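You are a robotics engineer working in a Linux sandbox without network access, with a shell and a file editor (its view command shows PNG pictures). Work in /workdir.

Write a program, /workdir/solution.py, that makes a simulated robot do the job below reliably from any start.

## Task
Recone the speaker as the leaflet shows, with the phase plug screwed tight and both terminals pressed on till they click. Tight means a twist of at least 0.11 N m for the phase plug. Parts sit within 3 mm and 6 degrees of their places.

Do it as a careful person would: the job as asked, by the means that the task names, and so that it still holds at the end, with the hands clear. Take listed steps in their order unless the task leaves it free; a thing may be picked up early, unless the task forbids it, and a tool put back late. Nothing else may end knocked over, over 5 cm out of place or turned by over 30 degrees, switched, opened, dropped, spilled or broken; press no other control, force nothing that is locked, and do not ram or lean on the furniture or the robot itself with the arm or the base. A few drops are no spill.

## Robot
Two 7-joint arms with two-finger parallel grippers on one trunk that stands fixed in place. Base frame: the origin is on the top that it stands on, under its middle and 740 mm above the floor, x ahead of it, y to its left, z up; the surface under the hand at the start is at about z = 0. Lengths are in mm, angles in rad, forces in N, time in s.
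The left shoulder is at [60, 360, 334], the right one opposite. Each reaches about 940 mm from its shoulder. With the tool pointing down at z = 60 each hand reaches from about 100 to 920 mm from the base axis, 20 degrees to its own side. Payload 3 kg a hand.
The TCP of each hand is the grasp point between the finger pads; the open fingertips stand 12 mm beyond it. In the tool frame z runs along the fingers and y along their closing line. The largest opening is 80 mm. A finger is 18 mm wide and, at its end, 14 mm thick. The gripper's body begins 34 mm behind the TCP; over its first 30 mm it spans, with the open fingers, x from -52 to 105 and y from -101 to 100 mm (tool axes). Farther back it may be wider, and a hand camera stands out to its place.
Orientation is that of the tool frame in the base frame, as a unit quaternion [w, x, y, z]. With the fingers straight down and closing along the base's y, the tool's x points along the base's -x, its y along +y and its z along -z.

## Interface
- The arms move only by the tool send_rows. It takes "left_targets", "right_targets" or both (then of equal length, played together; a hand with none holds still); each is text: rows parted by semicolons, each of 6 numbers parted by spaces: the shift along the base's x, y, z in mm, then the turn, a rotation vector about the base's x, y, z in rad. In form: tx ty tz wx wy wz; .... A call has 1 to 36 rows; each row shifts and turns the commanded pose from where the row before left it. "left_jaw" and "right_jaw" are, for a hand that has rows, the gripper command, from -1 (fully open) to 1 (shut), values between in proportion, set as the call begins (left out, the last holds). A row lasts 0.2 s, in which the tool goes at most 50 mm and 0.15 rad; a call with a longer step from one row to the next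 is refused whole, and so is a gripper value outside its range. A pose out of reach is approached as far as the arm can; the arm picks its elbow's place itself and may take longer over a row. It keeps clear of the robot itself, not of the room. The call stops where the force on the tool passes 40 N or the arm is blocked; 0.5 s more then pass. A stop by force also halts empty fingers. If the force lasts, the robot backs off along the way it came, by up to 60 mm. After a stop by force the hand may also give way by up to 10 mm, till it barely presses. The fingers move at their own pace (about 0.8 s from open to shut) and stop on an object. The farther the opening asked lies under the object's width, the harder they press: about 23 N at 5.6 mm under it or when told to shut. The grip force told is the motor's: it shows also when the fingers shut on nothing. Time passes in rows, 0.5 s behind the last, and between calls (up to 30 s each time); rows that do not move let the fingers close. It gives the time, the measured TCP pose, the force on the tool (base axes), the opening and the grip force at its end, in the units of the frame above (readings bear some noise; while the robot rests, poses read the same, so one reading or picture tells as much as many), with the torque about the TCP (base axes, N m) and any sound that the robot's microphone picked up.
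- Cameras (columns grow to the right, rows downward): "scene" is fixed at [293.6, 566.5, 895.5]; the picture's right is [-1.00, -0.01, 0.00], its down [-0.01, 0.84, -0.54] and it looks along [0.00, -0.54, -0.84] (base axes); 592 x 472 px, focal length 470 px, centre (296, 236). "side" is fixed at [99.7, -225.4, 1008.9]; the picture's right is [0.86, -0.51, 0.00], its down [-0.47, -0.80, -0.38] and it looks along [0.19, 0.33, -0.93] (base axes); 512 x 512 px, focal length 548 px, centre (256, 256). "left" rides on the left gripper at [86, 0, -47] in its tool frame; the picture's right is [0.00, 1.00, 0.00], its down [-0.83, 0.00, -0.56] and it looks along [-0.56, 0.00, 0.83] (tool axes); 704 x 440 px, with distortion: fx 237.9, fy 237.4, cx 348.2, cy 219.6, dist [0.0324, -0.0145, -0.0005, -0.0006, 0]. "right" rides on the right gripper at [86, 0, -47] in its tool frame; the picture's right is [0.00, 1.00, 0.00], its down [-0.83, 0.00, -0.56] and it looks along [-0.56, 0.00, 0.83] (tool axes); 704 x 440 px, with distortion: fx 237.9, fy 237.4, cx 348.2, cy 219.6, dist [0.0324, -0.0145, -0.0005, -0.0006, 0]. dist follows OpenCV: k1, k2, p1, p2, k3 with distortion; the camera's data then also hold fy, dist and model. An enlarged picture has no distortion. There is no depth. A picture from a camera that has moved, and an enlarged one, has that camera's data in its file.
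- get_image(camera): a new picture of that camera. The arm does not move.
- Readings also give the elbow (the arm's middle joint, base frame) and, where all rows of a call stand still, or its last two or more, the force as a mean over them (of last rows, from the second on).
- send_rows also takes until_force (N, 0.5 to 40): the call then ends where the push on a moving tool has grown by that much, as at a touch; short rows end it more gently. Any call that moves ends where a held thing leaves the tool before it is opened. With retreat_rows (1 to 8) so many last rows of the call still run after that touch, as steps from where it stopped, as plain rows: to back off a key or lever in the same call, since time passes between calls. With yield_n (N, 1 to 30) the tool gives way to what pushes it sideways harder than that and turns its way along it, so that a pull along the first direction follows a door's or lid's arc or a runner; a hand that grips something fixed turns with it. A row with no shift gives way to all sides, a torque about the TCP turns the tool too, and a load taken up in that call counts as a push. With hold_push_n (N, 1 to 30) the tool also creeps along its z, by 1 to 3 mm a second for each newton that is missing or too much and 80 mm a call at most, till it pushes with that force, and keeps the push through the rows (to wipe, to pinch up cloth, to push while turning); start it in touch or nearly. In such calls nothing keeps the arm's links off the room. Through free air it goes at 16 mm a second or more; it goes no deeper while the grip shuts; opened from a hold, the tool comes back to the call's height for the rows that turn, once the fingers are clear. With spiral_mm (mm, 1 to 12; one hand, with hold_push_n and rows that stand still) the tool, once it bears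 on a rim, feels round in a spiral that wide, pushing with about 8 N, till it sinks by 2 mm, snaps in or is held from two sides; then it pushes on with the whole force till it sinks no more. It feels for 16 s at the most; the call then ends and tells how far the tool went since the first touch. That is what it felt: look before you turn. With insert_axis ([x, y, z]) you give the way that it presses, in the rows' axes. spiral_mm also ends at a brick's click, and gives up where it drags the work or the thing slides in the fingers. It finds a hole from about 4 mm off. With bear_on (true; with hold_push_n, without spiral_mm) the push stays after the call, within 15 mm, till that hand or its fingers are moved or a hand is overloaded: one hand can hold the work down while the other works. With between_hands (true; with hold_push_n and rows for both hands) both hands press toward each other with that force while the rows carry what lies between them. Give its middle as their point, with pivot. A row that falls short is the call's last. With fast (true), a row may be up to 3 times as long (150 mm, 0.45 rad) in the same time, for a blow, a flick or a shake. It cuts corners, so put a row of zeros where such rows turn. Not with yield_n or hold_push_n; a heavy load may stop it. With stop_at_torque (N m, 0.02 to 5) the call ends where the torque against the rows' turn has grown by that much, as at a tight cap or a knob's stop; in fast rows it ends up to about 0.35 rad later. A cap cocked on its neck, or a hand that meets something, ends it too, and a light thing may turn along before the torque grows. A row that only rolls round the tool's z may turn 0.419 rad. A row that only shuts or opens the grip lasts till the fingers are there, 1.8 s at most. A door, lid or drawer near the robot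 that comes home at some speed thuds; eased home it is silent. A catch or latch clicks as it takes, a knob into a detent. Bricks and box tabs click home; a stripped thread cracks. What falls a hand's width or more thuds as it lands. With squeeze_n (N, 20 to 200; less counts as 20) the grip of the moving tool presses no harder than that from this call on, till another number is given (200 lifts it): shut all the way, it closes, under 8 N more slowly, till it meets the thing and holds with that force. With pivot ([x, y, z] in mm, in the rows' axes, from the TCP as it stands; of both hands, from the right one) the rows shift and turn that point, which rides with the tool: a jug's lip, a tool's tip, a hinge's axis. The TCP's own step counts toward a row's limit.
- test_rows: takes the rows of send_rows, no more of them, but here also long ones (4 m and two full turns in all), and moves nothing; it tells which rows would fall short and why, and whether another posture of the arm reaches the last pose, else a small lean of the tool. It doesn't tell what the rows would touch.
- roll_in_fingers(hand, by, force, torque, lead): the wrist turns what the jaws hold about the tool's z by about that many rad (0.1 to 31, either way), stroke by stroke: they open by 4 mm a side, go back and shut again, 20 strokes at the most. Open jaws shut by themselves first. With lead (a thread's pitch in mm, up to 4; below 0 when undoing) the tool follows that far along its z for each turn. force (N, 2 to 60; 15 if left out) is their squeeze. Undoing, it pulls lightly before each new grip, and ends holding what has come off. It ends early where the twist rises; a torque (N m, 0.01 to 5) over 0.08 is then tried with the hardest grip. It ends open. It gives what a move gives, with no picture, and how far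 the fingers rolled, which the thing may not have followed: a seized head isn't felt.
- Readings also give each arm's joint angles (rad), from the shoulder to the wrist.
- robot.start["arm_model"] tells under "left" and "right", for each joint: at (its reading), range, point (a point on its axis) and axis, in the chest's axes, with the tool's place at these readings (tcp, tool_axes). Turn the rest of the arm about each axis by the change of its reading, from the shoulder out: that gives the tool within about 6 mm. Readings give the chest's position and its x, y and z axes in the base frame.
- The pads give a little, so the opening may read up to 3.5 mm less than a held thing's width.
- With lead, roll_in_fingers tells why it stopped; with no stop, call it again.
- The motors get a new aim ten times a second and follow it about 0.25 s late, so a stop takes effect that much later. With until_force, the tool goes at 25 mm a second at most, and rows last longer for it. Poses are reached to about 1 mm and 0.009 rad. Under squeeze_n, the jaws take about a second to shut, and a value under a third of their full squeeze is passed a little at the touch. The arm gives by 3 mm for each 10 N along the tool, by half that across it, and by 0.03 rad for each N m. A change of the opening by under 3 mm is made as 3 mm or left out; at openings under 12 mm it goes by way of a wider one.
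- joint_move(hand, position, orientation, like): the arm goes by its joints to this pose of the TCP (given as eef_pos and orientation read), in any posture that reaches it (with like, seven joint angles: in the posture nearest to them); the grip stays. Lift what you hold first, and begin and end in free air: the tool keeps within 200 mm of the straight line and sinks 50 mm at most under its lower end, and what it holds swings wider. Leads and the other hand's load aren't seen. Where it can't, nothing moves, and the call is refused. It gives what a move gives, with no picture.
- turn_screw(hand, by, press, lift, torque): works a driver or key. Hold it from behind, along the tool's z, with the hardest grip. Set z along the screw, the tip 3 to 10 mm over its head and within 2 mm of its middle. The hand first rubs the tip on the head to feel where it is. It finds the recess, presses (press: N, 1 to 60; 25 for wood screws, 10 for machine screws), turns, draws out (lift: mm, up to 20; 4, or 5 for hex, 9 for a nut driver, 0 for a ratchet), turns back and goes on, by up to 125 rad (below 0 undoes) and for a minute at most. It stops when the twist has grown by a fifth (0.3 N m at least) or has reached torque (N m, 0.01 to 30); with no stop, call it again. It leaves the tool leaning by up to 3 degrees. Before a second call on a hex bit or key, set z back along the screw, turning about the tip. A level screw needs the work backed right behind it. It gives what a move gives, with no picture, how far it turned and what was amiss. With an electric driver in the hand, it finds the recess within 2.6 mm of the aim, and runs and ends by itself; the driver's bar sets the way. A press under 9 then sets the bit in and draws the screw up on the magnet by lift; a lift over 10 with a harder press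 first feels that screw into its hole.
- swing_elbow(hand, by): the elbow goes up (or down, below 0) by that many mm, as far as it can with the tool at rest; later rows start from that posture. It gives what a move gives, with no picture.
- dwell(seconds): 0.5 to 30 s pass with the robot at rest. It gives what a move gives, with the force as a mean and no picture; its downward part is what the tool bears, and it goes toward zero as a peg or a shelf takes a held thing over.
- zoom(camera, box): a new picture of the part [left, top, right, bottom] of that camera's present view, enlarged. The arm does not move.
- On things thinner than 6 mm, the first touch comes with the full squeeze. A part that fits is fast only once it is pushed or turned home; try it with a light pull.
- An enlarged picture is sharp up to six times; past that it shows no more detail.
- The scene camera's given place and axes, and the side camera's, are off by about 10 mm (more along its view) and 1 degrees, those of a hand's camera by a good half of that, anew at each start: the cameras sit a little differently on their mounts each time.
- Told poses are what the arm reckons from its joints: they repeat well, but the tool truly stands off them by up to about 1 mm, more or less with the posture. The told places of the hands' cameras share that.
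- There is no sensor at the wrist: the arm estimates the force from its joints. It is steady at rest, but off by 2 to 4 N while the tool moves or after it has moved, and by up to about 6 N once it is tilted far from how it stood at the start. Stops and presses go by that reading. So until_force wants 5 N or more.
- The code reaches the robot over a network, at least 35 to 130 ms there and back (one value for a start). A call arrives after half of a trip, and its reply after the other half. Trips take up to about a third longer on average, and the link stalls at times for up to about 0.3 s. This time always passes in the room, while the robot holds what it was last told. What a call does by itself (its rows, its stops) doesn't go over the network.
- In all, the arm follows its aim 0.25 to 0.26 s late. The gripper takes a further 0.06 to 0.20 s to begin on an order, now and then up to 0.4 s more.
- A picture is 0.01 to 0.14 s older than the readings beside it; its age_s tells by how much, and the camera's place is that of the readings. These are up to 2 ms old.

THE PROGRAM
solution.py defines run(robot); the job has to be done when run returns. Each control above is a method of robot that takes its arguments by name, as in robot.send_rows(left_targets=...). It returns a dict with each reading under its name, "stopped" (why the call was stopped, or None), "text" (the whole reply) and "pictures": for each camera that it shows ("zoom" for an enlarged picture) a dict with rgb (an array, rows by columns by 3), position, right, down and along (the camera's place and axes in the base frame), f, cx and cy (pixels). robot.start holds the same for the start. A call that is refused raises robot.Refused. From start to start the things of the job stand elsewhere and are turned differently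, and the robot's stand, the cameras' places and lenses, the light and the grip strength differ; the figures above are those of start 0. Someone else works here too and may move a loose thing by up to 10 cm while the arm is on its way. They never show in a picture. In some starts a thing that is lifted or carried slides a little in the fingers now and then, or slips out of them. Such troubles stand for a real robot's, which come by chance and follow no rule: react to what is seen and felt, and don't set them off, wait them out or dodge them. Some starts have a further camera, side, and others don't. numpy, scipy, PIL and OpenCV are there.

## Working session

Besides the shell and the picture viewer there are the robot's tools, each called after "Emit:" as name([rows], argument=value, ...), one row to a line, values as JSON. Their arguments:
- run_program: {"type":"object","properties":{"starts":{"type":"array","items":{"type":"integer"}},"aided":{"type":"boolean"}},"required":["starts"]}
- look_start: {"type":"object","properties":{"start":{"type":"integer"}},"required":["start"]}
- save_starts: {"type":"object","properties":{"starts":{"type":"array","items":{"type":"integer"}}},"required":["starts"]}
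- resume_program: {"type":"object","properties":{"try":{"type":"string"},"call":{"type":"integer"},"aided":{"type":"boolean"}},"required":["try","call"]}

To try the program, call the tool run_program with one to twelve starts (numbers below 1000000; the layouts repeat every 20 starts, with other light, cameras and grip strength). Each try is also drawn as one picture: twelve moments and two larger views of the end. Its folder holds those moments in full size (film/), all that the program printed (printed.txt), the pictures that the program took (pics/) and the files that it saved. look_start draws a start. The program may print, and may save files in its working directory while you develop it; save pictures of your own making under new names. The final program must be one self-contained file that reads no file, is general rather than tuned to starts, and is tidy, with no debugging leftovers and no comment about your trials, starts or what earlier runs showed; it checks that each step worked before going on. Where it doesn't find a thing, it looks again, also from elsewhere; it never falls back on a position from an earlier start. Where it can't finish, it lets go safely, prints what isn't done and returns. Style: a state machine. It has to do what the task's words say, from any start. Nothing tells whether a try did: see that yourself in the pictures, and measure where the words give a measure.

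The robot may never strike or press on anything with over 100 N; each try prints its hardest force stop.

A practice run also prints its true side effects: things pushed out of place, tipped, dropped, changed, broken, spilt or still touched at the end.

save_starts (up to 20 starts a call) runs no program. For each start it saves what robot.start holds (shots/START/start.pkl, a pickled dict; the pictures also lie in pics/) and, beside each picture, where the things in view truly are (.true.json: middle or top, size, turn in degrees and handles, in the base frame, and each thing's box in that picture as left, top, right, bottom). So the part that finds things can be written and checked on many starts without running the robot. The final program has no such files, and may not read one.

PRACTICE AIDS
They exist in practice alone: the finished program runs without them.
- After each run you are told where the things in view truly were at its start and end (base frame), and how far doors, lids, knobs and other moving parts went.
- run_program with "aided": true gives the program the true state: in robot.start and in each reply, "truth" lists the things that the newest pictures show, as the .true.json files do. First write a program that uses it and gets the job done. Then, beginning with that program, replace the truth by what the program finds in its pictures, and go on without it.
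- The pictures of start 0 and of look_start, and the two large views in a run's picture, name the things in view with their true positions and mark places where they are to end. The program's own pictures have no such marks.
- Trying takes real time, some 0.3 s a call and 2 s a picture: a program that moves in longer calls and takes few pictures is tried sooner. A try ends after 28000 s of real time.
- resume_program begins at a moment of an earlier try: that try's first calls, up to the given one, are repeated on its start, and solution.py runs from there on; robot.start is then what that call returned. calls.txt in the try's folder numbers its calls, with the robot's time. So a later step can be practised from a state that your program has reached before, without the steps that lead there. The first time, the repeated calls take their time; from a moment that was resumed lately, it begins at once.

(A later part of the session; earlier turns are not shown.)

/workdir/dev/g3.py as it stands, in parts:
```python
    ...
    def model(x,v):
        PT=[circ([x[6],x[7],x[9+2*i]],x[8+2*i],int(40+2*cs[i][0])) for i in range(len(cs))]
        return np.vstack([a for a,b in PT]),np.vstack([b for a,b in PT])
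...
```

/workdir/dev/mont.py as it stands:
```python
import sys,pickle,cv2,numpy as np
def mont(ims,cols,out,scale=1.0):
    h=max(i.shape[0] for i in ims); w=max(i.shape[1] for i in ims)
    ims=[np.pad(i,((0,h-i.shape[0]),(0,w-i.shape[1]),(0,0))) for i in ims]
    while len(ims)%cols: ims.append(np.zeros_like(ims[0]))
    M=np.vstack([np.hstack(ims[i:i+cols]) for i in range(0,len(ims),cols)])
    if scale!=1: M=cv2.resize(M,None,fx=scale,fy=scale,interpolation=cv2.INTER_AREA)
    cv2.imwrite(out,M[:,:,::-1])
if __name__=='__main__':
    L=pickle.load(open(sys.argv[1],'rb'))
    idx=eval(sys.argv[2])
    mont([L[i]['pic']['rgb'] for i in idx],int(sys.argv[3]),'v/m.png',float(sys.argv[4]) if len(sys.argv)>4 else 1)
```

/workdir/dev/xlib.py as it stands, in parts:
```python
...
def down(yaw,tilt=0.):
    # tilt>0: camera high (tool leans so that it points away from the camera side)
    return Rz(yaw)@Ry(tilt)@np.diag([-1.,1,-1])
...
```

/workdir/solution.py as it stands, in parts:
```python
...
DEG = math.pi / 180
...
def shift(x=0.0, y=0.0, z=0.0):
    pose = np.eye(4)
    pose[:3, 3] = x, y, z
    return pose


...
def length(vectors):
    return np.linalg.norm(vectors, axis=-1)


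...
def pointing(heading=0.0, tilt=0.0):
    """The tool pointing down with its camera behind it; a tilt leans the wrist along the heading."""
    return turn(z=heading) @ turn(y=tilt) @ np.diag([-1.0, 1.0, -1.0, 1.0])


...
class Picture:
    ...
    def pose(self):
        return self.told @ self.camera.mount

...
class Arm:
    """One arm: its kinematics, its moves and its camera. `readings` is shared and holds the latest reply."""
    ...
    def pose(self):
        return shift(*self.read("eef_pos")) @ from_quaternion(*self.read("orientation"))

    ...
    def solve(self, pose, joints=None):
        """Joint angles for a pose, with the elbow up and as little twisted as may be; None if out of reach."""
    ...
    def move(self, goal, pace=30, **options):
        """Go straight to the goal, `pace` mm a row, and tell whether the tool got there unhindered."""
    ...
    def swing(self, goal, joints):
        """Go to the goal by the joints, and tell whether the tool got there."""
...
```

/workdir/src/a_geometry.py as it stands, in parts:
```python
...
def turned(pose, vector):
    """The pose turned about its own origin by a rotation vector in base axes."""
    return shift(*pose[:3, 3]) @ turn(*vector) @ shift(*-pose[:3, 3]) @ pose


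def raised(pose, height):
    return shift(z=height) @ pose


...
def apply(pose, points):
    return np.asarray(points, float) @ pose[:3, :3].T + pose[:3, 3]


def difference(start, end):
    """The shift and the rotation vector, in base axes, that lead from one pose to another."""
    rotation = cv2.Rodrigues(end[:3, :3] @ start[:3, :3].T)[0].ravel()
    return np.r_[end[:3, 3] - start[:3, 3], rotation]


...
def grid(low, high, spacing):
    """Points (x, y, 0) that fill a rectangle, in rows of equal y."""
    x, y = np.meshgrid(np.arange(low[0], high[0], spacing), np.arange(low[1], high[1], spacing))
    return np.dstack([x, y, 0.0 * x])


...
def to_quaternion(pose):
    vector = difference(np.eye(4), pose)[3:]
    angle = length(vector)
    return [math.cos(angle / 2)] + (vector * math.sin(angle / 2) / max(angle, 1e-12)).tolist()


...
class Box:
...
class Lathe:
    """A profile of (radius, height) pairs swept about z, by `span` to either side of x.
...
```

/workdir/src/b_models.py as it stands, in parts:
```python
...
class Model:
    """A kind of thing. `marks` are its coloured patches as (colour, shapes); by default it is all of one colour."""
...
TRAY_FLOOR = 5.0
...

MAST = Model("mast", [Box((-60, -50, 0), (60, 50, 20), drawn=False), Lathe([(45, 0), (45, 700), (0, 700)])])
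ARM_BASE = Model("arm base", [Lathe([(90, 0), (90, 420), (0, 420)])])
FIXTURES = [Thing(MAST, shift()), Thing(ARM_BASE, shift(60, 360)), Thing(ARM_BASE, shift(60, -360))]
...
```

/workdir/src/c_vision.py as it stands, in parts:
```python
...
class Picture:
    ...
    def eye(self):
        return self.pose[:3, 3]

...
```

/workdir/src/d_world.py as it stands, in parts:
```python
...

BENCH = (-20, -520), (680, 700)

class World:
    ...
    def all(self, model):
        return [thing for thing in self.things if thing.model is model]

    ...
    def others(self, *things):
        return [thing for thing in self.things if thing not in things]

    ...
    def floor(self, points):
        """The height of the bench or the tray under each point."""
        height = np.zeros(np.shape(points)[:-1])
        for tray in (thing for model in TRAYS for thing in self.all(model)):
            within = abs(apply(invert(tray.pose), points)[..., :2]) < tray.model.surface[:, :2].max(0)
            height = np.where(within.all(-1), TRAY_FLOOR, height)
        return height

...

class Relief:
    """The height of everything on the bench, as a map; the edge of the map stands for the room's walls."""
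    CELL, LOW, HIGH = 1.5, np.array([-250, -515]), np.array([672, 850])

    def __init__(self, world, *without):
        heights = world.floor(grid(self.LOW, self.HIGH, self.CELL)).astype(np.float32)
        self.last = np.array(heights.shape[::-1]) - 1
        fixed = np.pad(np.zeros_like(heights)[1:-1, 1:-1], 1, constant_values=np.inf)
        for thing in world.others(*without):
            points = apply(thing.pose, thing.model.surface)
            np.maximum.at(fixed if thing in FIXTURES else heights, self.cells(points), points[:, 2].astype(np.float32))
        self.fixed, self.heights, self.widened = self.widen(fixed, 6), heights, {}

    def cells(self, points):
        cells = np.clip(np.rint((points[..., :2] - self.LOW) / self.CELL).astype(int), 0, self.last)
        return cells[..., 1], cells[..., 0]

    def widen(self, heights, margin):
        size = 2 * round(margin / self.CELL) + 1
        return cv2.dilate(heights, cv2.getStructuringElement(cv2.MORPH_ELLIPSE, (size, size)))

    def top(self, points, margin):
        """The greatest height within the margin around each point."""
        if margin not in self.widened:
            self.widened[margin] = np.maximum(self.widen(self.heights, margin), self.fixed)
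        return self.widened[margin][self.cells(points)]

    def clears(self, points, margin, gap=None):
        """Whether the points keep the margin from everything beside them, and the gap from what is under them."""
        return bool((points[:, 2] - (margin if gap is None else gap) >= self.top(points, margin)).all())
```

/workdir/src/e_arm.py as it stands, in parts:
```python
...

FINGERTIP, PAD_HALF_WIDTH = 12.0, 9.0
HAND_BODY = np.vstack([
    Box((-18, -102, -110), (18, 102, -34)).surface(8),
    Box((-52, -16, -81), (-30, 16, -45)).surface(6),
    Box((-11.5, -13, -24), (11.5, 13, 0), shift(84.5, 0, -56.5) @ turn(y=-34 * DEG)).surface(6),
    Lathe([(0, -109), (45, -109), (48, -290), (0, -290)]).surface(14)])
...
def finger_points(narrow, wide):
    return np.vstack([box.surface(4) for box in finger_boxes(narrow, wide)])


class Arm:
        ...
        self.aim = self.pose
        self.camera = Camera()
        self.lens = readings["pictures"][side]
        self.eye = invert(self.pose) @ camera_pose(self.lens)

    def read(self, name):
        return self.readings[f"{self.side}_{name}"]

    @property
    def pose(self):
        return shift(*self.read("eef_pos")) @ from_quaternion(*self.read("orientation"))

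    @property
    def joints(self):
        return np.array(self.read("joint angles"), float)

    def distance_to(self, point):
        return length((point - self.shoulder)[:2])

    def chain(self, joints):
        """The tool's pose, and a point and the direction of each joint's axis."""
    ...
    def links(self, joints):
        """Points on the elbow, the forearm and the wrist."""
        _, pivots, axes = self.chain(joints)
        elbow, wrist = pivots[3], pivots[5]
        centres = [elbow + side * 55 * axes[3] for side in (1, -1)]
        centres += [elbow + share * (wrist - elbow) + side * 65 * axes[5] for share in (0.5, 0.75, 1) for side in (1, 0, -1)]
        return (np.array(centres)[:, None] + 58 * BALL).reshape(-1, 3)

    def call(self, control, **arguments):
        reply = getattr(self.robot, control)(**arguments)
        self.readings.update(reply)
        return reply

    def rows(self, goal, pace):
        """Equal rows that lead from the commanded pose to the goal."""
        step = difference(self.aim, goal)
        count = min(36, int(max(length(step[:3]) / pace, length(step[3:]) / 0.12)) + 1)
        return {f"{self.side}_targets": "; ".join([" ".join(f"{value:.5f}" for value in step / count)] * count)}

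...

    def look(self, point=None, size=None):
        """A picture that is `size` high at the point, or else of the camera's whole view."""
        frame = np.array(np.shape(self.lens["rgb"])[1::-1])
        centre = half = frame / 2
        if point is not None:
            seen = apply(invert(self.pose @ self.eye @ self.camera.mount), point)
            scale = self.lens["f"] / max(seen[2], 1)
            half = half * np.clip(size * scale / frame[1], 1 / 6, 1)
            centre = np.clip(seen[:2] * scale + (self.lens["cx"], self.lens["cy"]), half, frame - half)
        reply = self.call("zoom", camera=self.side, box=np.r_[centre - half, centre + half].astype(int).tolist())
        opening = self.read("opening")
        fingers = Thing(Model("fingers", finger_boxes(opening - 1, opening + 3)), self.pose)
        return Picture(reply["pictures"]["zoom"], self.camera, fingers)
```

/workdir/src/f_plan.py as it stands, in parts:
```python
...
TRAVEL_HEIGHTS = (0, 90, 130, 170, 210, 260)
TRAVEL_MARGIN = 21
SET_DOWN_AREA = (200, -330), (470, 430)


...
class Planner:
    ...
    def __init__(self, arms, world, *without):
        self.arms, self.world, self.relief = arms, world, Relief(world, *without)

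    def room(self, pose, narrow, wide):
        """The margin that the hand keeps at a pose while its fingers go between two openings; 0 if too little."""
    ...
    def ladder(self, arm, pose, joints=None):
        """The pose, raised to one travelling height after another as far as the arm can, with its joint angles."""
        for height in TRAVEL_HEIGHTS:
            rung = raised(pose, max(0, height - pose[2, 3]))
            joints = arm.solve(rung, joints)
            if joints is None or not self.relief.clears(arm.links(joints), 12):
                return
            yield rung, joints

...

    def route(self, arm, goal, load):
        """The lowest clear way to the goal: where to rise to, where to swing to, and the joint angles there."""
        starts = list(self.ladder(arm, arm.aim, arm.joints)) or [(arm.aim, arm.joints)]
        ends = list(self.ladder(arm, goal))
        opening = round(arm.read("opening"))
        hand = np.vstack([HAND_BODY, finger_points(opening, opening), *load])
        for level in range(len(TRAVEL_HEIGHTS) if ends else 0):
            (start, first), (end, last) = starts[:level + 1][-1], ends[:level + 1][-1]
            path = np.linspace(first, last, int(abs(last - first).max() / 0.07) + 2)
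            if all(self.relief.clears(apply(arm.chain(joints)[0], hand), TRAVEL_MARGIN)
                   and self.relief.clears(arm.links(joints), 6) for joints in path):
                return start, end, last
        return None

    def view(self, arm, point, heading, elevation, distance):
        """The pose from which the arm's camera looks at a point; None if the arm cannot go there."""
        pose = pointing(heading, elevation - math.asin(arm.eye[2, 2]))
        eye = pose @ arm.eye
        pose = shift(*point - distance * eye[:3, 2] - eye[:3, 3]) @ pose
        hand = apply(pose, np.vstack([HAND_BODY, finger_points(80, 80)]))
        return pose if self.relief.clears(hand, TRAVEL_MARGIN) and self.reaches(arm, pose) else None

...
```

```bash
cd /workdir && python3 -c "
import sys; sys.path.insert(0,'dev')
from mont import mont
import pickle
ims=[]
for s,c in ((14,'scene'),(19,'scene'),(19,'side'),(13,'side'),(2,'side'),(18,'scene')):
    ims.append(pickle.load(open('shots/%d/start.pkl'%s,'rb'))['pictures'][c]['rgb'])
mont(ims,3,'v/m.png',0.8)
"
```

```text
(no output)
```

View /workdir/v/m.png

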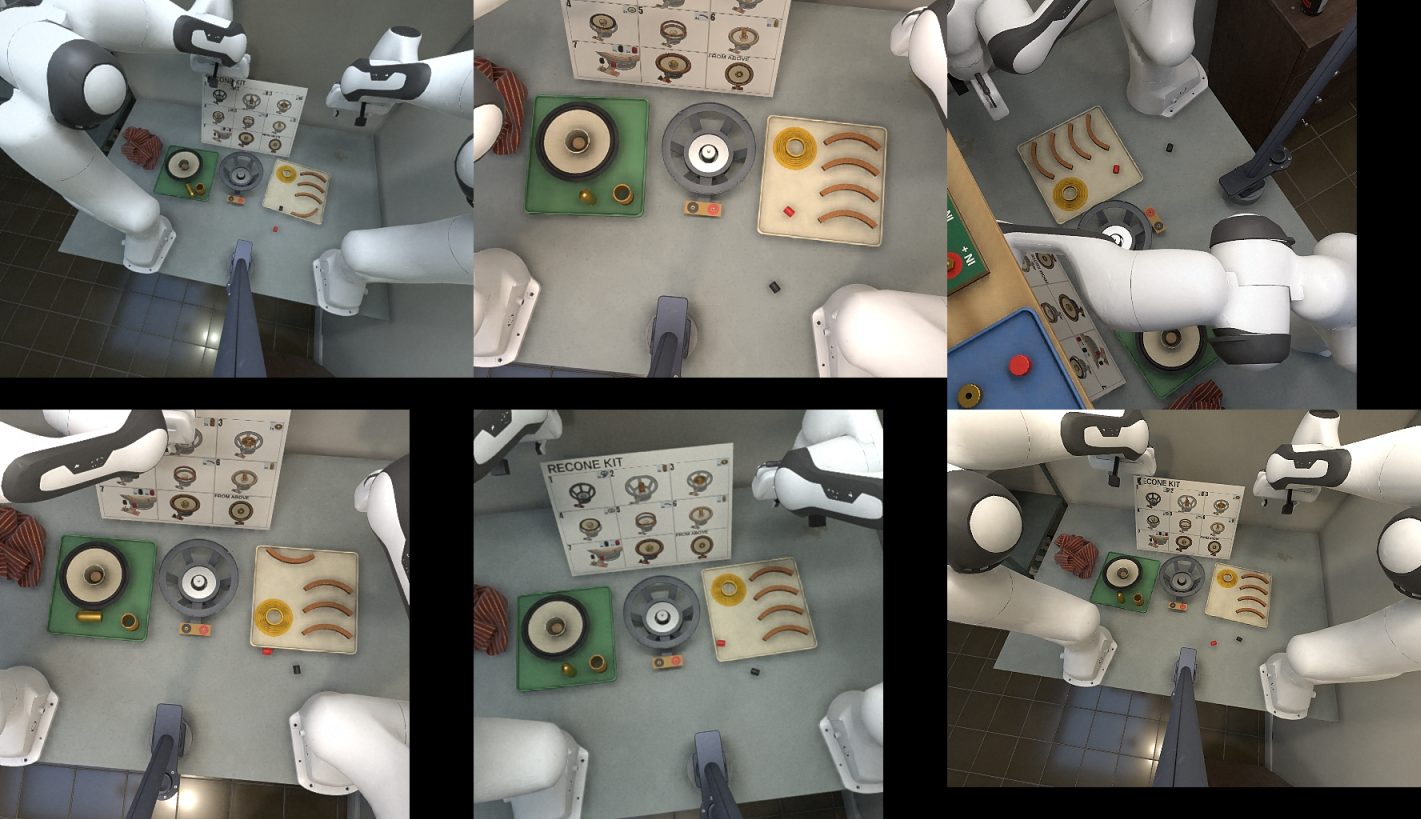

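```bash
cd /workdir && cat > dev/e10.py <<'EOF'
def run(robot):
    import pickle
    R=dict(robot.start)
    a=Arm(robot,'left',R,None)
    p=a.pose[:3,3]; d=(p-a.shoulder)[:2]; r=length(d)
    a.move(shift(*(d/r*(450-r)),330-p[2])@a.pose)
    L=[]
    for P in (shift(450,380,330)@pointing(45*DEG,-25*DEG),shift(380,420,330)@pointing(80*DEG,-25*DEG),shift(400,330,330)@pointing(80*DEG,-25*DEG),shift(400,300,330)@pointing(0,-40*DEG),shift(440,200,230)@pointing(-20*DEG,-40*DEG)):
        print(a.swing(P,a.solve(P)))
        L.append(robot.zoom(camera='left',box=[0,0,704,440])['pictures']['zoom'])
    pickle.dump(L,open('log.pkl','wb'))
EOF
cat src/[a-f]_*.py dev/e10.py > solution.py
```

```text
(no output)
```

Emit:
run_program(starts=[2,19], aided=true)

```text
start 2: the program crashed; ended at 7 s after 7 calls; force stops 0; side effects: none; picture: runs/019_start2/film.png
truly, at the start (base frame, mm): voice coil middle [260.0, 228.0, 30.0], turned -90.0 degrees; yellow spider middle [422.0, -112.0, 11.0], turned -88.0 degrees; paper cone middle [367.0, 328.0, 20.0], turned -90.0 degrees; cork gasket middle [453.0, -227.0, 11.0], turned -88.0 degrees; cork gasket middle [399.0, -229.0, 11.0], turned -88.0 degrees; cork gasket middle [345.0, -230.0, 11.0], turned -88.0 degrees; cork gasket middle [291.0, -232.0, 11.0], turned -88.0 degrees; phase plug middle [253.0, 298.0, 36.0], turned -90.0 degrees; red terminal middle [281.0, -70.0, 13.0], turned -13.0 degrees; black terminal middle [202.0, -141.0, 8.0], turned -25.0 degrees; cream parts tray middle [363.0, -176.0, 7.0], turned -88.0 degrees; recone leaflet middle [605.0, 79.0, 133.0], turned -90.0 degrees; speaker basket middle [340.0, 65.0, 43.0], turned -90.0 degrees; green parts tray middle [345.0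, 310.0, 9.0], turned -90.0 degrees
truly, at the end (base frame, mm): voice coil middle [260.0, 228.0, 30.0], turned -90.0 degrees; yellow spider middle [422.0, -112.0, 11.0], turned -88.0 degrees; paper cone middle [367.0, 328.0, 20.0], turned -90.0 degrees; cork gasket middle [453.0, -227.0, 11.0], turned -88.0 degrees; cork gasket middle [399.0, -229.0, 11.0], turned -88.0 degrees; cork gasket middle [345.0, -230.0, 11.0], turned -88.0 degrees; cork gasket middle [291.0, -232.0, 11.0], turned -88.0 degrees; phase plug middle [253.0, 298.0, 36.0], turned -90.0 degrees; red terminal middle [281.0, -70.0, 13.0], turned -13.0 degrees; black terminal middle [202.0, -141.0, 8.0], turned -25.0 degrees; cream parts tray middle [363.0, -176.0, 7.0], turned -88.0 degrees; green parts tray middle [345.0, 310.0, 9.0], turned -90.0 degrees; recone leaflet middle [605.0, 79.0, 133.0], turned -90.0 degrees; red grille cloth middle [436.0, 557.0, 21.0], its own corners [[453.0, 646.0, 1.0], [517.0, 550.0, 1.0], [337.0, 503.0, 1.0], [367.0, 551.0, 37.0]], 23% lying open; speaker basket middle [340.0, 65.0, 43.0], turned -90.0 degrees
True
True
True
Traceback (most recent call last):
  File "solution.py", line 1163, in run
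    print(a.swing(P,a.solve(P)))
          ~~~~~~~^^^^^^^^^^^^^^
  File "solution.py", line 914, in swing
    orientation=to_quaternion(goal), like=joints.tolist())
                                          ^^^^^^^^^^^^^
AttributeError: 'NoneType' object has no attribute 'tolist'

start 19: the program crashed; ended at 7 s after 7 calls; force stops 0; side effects: none; picture: runs/019_start19/film.png
truly, at the start (base frame, mm): voice coil middle [258.0, 123.0, 30.0], turned -86.0 degrees; yellow spider middle [394.0, -211.0, 11.0], turned -91.0 degrees; paper cone middle [358.0, 231.0, 20.0], turned -86.0 degrees; cork gasket middle [420.0, -327.0, 11.0], turned -91.0 degrees; cork gasket middle [366.0, -326.0, 11.0], turned -91.0 degrees; cork gasket middle [312.0, -326.0, 11.0], turned -91.0 degrees; cork gasket middle [258.0, -325.0, 11.0], turned -91.0 degrees; phase plug middle [246.0, 193.0, 36.0], turned -86.0 degrees; red terminal middle [260.0, -207.0, 13.0], turned -36.0 degrees; black terminal middle [108.0, -190.0, 8.0], turned 133.0 degrees; recone leaflet middle [596.0, 54.0, 133.0], turned -90.0 degrees; cream parts tray middle [333.0, -272.0, 7.0], turned -91.0 degrees; speaker basket middle [340.0, -35.0, 43.0], turned -90.0 degrees
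truly, at the end (base frame, mm): voice coil middle [258.0, 123.0, 30.0], turned -86.0 degrees; yellow spider middle [394.0, -211.0, 11.0], turned -91.0 degrees; paper cone middle [358.0, 231.0, 20.0], turned -86.0 degrees; cork gasket middle [420.0, -327.0, 11.0], turned -91.0 degrees; cork gasket middle [366.0, -326.0, 11.0], turned -91.0 degrees; cork gasket middle [312.0, -326.0, 11.0], turned -91.0 degrees; cork gasket middle [258.0, -325.0, 11.0], turned -91.0 degrees; phase plug middle [246.0, 193.0, 36.0], turned -86.0 degrees; red terminal middle [260.0, -207.0, 13.0], turned -36.0 degrees; black terminal middle [108.0, -190.0, 8.0], turned 133.0 degrees; red grille cloth middle [436.0, 457.0, 21.0], its own corners [[453.0, 546.0, 1.0], [517.0, 449.0, 1.0], [337.0, 403.0, 1.0], [368.0, 451.0, 37.0]], 23% lying open; green parts tray middle [337.0, 211.0, 9.0], turned -86.0 degrees; cream parts tray middle [333.0, -272.0, 7.0], turned -91.0 degrees; recone leaflet middle [596.0, 54.0, 133.0], turned -90.0 degrees
True
True
True
Traceback (most recent call last):
  File "solution.py", line 1163, in run
    print(a.swing(P,a.solve(P)))
          ~~~~~~~^^^^^^^^^^^^^^
  File "solution.py", line 914, in swing
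    orientation=to_quaternion(goal), like=joints.tolist())
                                          ^^^^^^^^^^^^^
AttributeError: 'NoneType' object has no attribute 'tolist'
```

```bash
cd /workdir && ls runs/019_start2/pics runs/019_start19/pics | head -40; python3 -c "
import sys,glob,cv2; sys.path.insert(0,'dev')
from mont import mont
ims=[cv2.imread(f)[:,:,::-1] for d in ('2','19') for f in sorted(glob.glob('runs/019_start%s/pics/*zoom*.png'%d))]
print([i.shape for i in ims])
mont(ims,3,'v/m.png',0.7)
"
```

```text
runs/019_start19/pics:
000_left.json
000_left.png
000_right.json
000_right.png
000_scene.json
000_scene.png
000_side.json
000_side.png
003_zoom.json
003_zoom.png
006_zoom.json
006_zoom.png
008_zoom.json
008_zoom.png

runs/019_start2/pics:
000_left.json
000_left.png
000_right.json
000_right.png
000_scene.json
000_scene.png
000_side.json
000_side.png
003_zoom.json
003_zoom.png
006_zoom.json
006_zoom.png
008_zoom.json
008_zoom.png
[(442, 704, 3), (442, 704, 3), (442, 704, 3), (442, 704, 3), (442, 704, 3), (442, 704, 3)]
```

View /workdir/v/m.png

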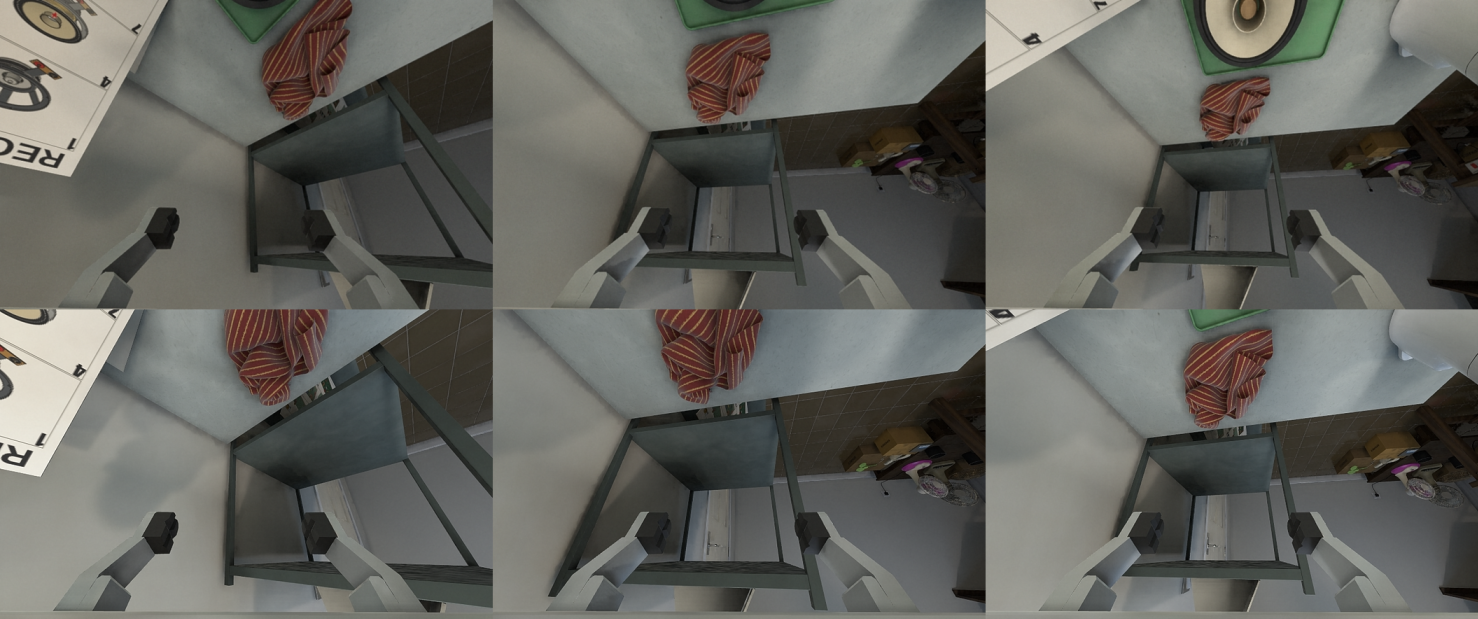

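```bash
cd /workdir && python3 -c "
import json,glob,numpy as np
def ray(f,u,v):
    c=json.load(open(f)); d=np.array(c['along'])+np.array(c['right'])*(u-c['cx'])/c['f']+np.array(c['down'])*(v-c['cy'])/c['f']
    return np.array(c['position']),d/np.linalg.norm(d)
def tri(rs):
    A=sum(np.eye(3)-np.outer(d,d) for p,d in rs); b=sum((np.eye(3)-np.outer(d,d))@p for p,d in rs); return np.linalg.solve(A,b).round()
for d,row,pts in (('2',0,{'shelf corner near':[(388,96),(775,130),(1272,150)],'top near':[None,(803,285),(1295,276)],'far top':[(254,271),None,(1136,270)],'bench corner':[(248,146),(651,132),(1161,146)]}),('19',1,{'shelf corner near':[(383,366),(777,411),(1273,432)],'top near':[None,(820,608),(1308,593)],'far top':[(229,584),(556,595),(1118,575)],'bench corner':[(229,443),(632,418),(1146,439)]})):
    F=sorted(glob.glob('runs/019_start%s/pics/*zoom.json'%d))
    for n,P in pts.items():
        print(d,n,tri([ray(f,p[0]/0.7-704*i,p[1]/0.7-442*row) for i,(f,p) in enumerate(zip(F,P)) if p]))
"
```

```text
2 shelf corner near [318. 632.  99.]
2 top near [308. 680. 394.]
2 far top [681. 655. 388.]
2 bench corner [739. 710. -19.]
19 shelf corner near [292. 648. -15.]
19 top near [302. 596. 393.]
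19 far top [624. 528. 375.]
19 bench corner [720. 593.  -8.]
```

```bash
cd /workdir && cp -r src /tmp/src_bak1 && python3 - <<'EOF'
import re
def sub(path, old, new):
    s=open(path).read(); assert s.count(old)==1,(path,old,s.count(old)); open(path,'w').write(s.replace(old,new))

# models
sub('src/b_models.py','''MAST = Model("mast", [Box((-60, -50, 0), (60, 50, 20), drawn=False), Lathe([(45, 0), (45, 700), (0, 700)])])
ARM_BASE = Model("arm base", [Lathe([(90, 0), (90, 420), (0, 420)])])''',
'''MAST = Model("mast", [Box((-60, -32, 0), (34, 32, 70), drawn=False), Box((-60, -25, 0), (5, 25, 700), drawn=False),
                      Lathe([(45, 0), (45, 20), (0, 20)])])
ARM_BASE = Model("arm base", [Lathe([(95, 0), (95, 420), (0, 420)])])''')

# world
sub('src/d_world.py','BENCH = (-20, -520), (680, 700)','BENCH = (-20, -520), (680, 660)')
s=open('src/d_world.py').read()
s=s[:s.index('class Relief:')]+'''class Relief:
    """The height of everything on the bench, as a map; the edge of the map stands for the room's walls."""
    CELL, LOW, HIGH = 1.5, np.array([-250, -515]), np.array([672, 590])

    def __init__(self, world, *without):
        self.heights = world.floor(grid(self.LOW, self.HIGH, self.CELL)).astype(np.float32)
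        self.heights[[0, -1]] = self.heights[:, [0, -1]] = np.inf
        self.last = np.array(self.heights.shape[::-1]) - 1
        self.widened = {}
        for thing in world.others(*without):
            points = apply(thing.pose, thing.model.surface)
            np.maximum.at(self.heights, self.cells(points), points[:, 2].astype(np.float32))

    def cells(self, points):
        cells = np.clip(np.rint((points[..., :2] - self.LOW) / self.CELL).astype(int), 0, self.last)
        return cells[..., 1], cells[..., 0]

    def clears(self, points, margin, gap=None):
        """Whether the points keep the margin from everything beside them, and the gap from what is under them."""
        if margin not in self.widened:
            size = 2 * round(margin / self.CELL) + 1
            self.widened[margin] = cv2.dilate(self.heights, cv2.getStructuringElement(cv2.MORPH_ELLIPSE, (size, size)))
        return bool((points[:, 2] - (margin if gap is None else gap) >= self.widened[margin][self.cells(points)]).all())
'''
open('src/d_world.py','w').write(s)
EOF
grep -n "fixed\|\.top(" src/*.py
```

```text
src/f_plan.py:188:        level = (self.relief.heights <= TRAY_FLOOR) & (self.relief.fixed == 0)
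```

```bash
cd /workdir && python3 - <<'EOF'
def sub(path, old, new):
    s=open(path).read(); assert s.count(old)==1,(path,old,s.count(old)); open(path,'w').write(s.replace(old,new))
s=open('src/e_arm.py').read()
a=s.index('    def rows(self, goal, pace):'); b=s.index('    def look(self')
s=s[:a]+'''    def steps(self, poses, pace, turn_pace=0.13):
        """Rows that lead from the commanded pose through the poses, `pace` mm a row at the most."""
        rows = []
        for step in map(difference, [self.aim, *poses], poses):
            count = int(max(length(step[:3]) / pace, length(step[3:]) / turn_pace)) + 1
            rows += [step / count] * count
        return rows

    def targets(self, rows):
        return {f"{self.side}_targets": "; ".join(" ".join(f"{value:.5f}" for value in row) for row in rows)}

    def can_follow(self, legs):
        """Whether the robot finds the way through these lists of poses in reach and clear of itself."""
        poses = [pose for leg in legs for pose in leg[::-(len(leg) // 24 + 1)][::-1]]
        rows = self.steps(poses, math.inf, math.inf)
        try:
            return "every row is in reach" in self.robot.test_rows(**self.targets(rows))["text"]
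        except self.robot.Refused:
            return False

    def move(self, *poses, pace=40, **options):
        """Go through the poses, and tell whether the tool got to the last one unhindered."""
        goal, rows = poses[-1], self.steps(poses, pace)
        way = (goal - self.aim)[:3, 3]
        for first in range(0, len(rows), MOST_ROWS):
            reply = self.call("send_rows", **self.targets(rows[first:first + MOST_ROWS]), **options)
            if "as much as was asked" in reply["text"]:
                self.aim = shift(*way * ((self.pose - goal)[:3, 3] @ way) / (way @ way)) @ goal
                return False
            if reply["stopped"]:
                break
        arrived = not reply["stopped"] and length((self.pose - goal)[:3, 3]) < 12
        self.aim = goal if arrived else self.pose
        return arrived

    def rise(self, height, **options):
        return self.move(raised(self.aim, height), **options)

    def settle(self, goal):
        """Go to the goal in free air, and take out what the measured pose is off by."""
        arrived = self.move(goal, pace=10, until_force=10)
        error = difference(self.pose, goal)
        if arrived and 0.25 < length(error[:3]) + 60 * length(error[3:]) < 5:
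            self.move(shift(*error[:3]) @ turned(self.aim, error[3:]))
        return arrived

    def unwind(self):
        """Go to the parking pose by the joints, in the plainest posture."""
        try:
            self.call("joint_move", hand=self.side, position=self.park[:3, 3].tolist(),
                      orientation=to_quaternion(self.park), like=self.solve(self.park).tolist())
        except self.robot.Refused:
            pass
        self.aim = self.pose

    def grip(self, opening):
        if abs(opening - self.read("opening")) > 2:
            self.call("send_rows", **self.targets([np.zeros(6)]), **{f"{self.side}_jaw": 1 - opening / 40})

'''+s[b:]
s=s.replace('FINGERTIP, PAD_HALF_WIDTH = 12.0, 9.0\n','MOST_ROWS = 36\nFINGERTIP, PAD_HALF_WIDTH = 12.0, 9.0\n')
s=s.replace('''    def distance_to(self, point):''','''    @property
    def parked(self):
        return length((self.pose - self.park)[:3, 3]) < 10

    def distance_to(self, point):''')
open('src/e_arm.py','w').write(s)

f='src/f_plan.py'
sub(f,'''        self.arms, self.world, self.relief = arms, world, Relief(world, *without)
''','''        self.arms, self.world, self.relief = arms, world, Relief(world, *without)
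        self.surroundings = Relief(world, *without, *FIXTURES)
''')
sub(f,"if joints is None or not self.relief.clears(arm.links(joints), 12):","if joints is None or not self.surroundings.clears(arm.links(joints), 12):")
s=open(f).read()
a=s.index('    def route(self'); b=s.index('    def view(self')
s=s[:a]+'''    def routes(self, arm, goal, load):
        """Clear ways to the goal, the lowest first. Each has three legs: up, across by the joints, and down."""
        starts = list(self.ladder(arm, arm.aim, arm.joints)) or [(arm.aim, arm.joints)]
        ends = list(self.ladder(arm, goal))
        opening = round(arm.read("opening"))
        hand = np.vstack([HAND_BODY, finger_points(opening, opening), load])
        tried = None
        for level in range(len(TRAVEL_HEIGHTS) if ends else 0):
            (start, first), (end, last) = starts[:level + 1][-1], ends[:level + 1][-1]
            if tried == (start[2, 3], end[2, 3]):
                continue
            tried = start[2, 3], end[2, 3]
            path = np.linspace(first, last, int(abs(last - first) @ JOINT_LEVERS / 36) + 2)
            across = [arm.chain(joints)[0] for joints in path]
            if (all(self.relief.clears(apply(pose, hand), TRAVEL_MARGIN) for pose in across)
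                    and all(self.surroundings.clears(arm.links(joints), 6) for joints in path)):
                yield [start], [*across[1:-1], end], [goal]

'''+s[b:]
s=s.replace('TRAVEL_MARGIN = 21\n','TRAVEL_MARGIN = 21\nJOINT_LEVERS = np.array([500, 200, 100, 150, 100, 150, 260])\n')
s=s.replace("level = (self.relief.heights <= TRAY_FLOOR) & (self.relief.fixed == 0)","level = self.relief.heights <= TRAY_FLOOR")
open(f,'w').write(s)
EOF
```

```text
(no output)
```

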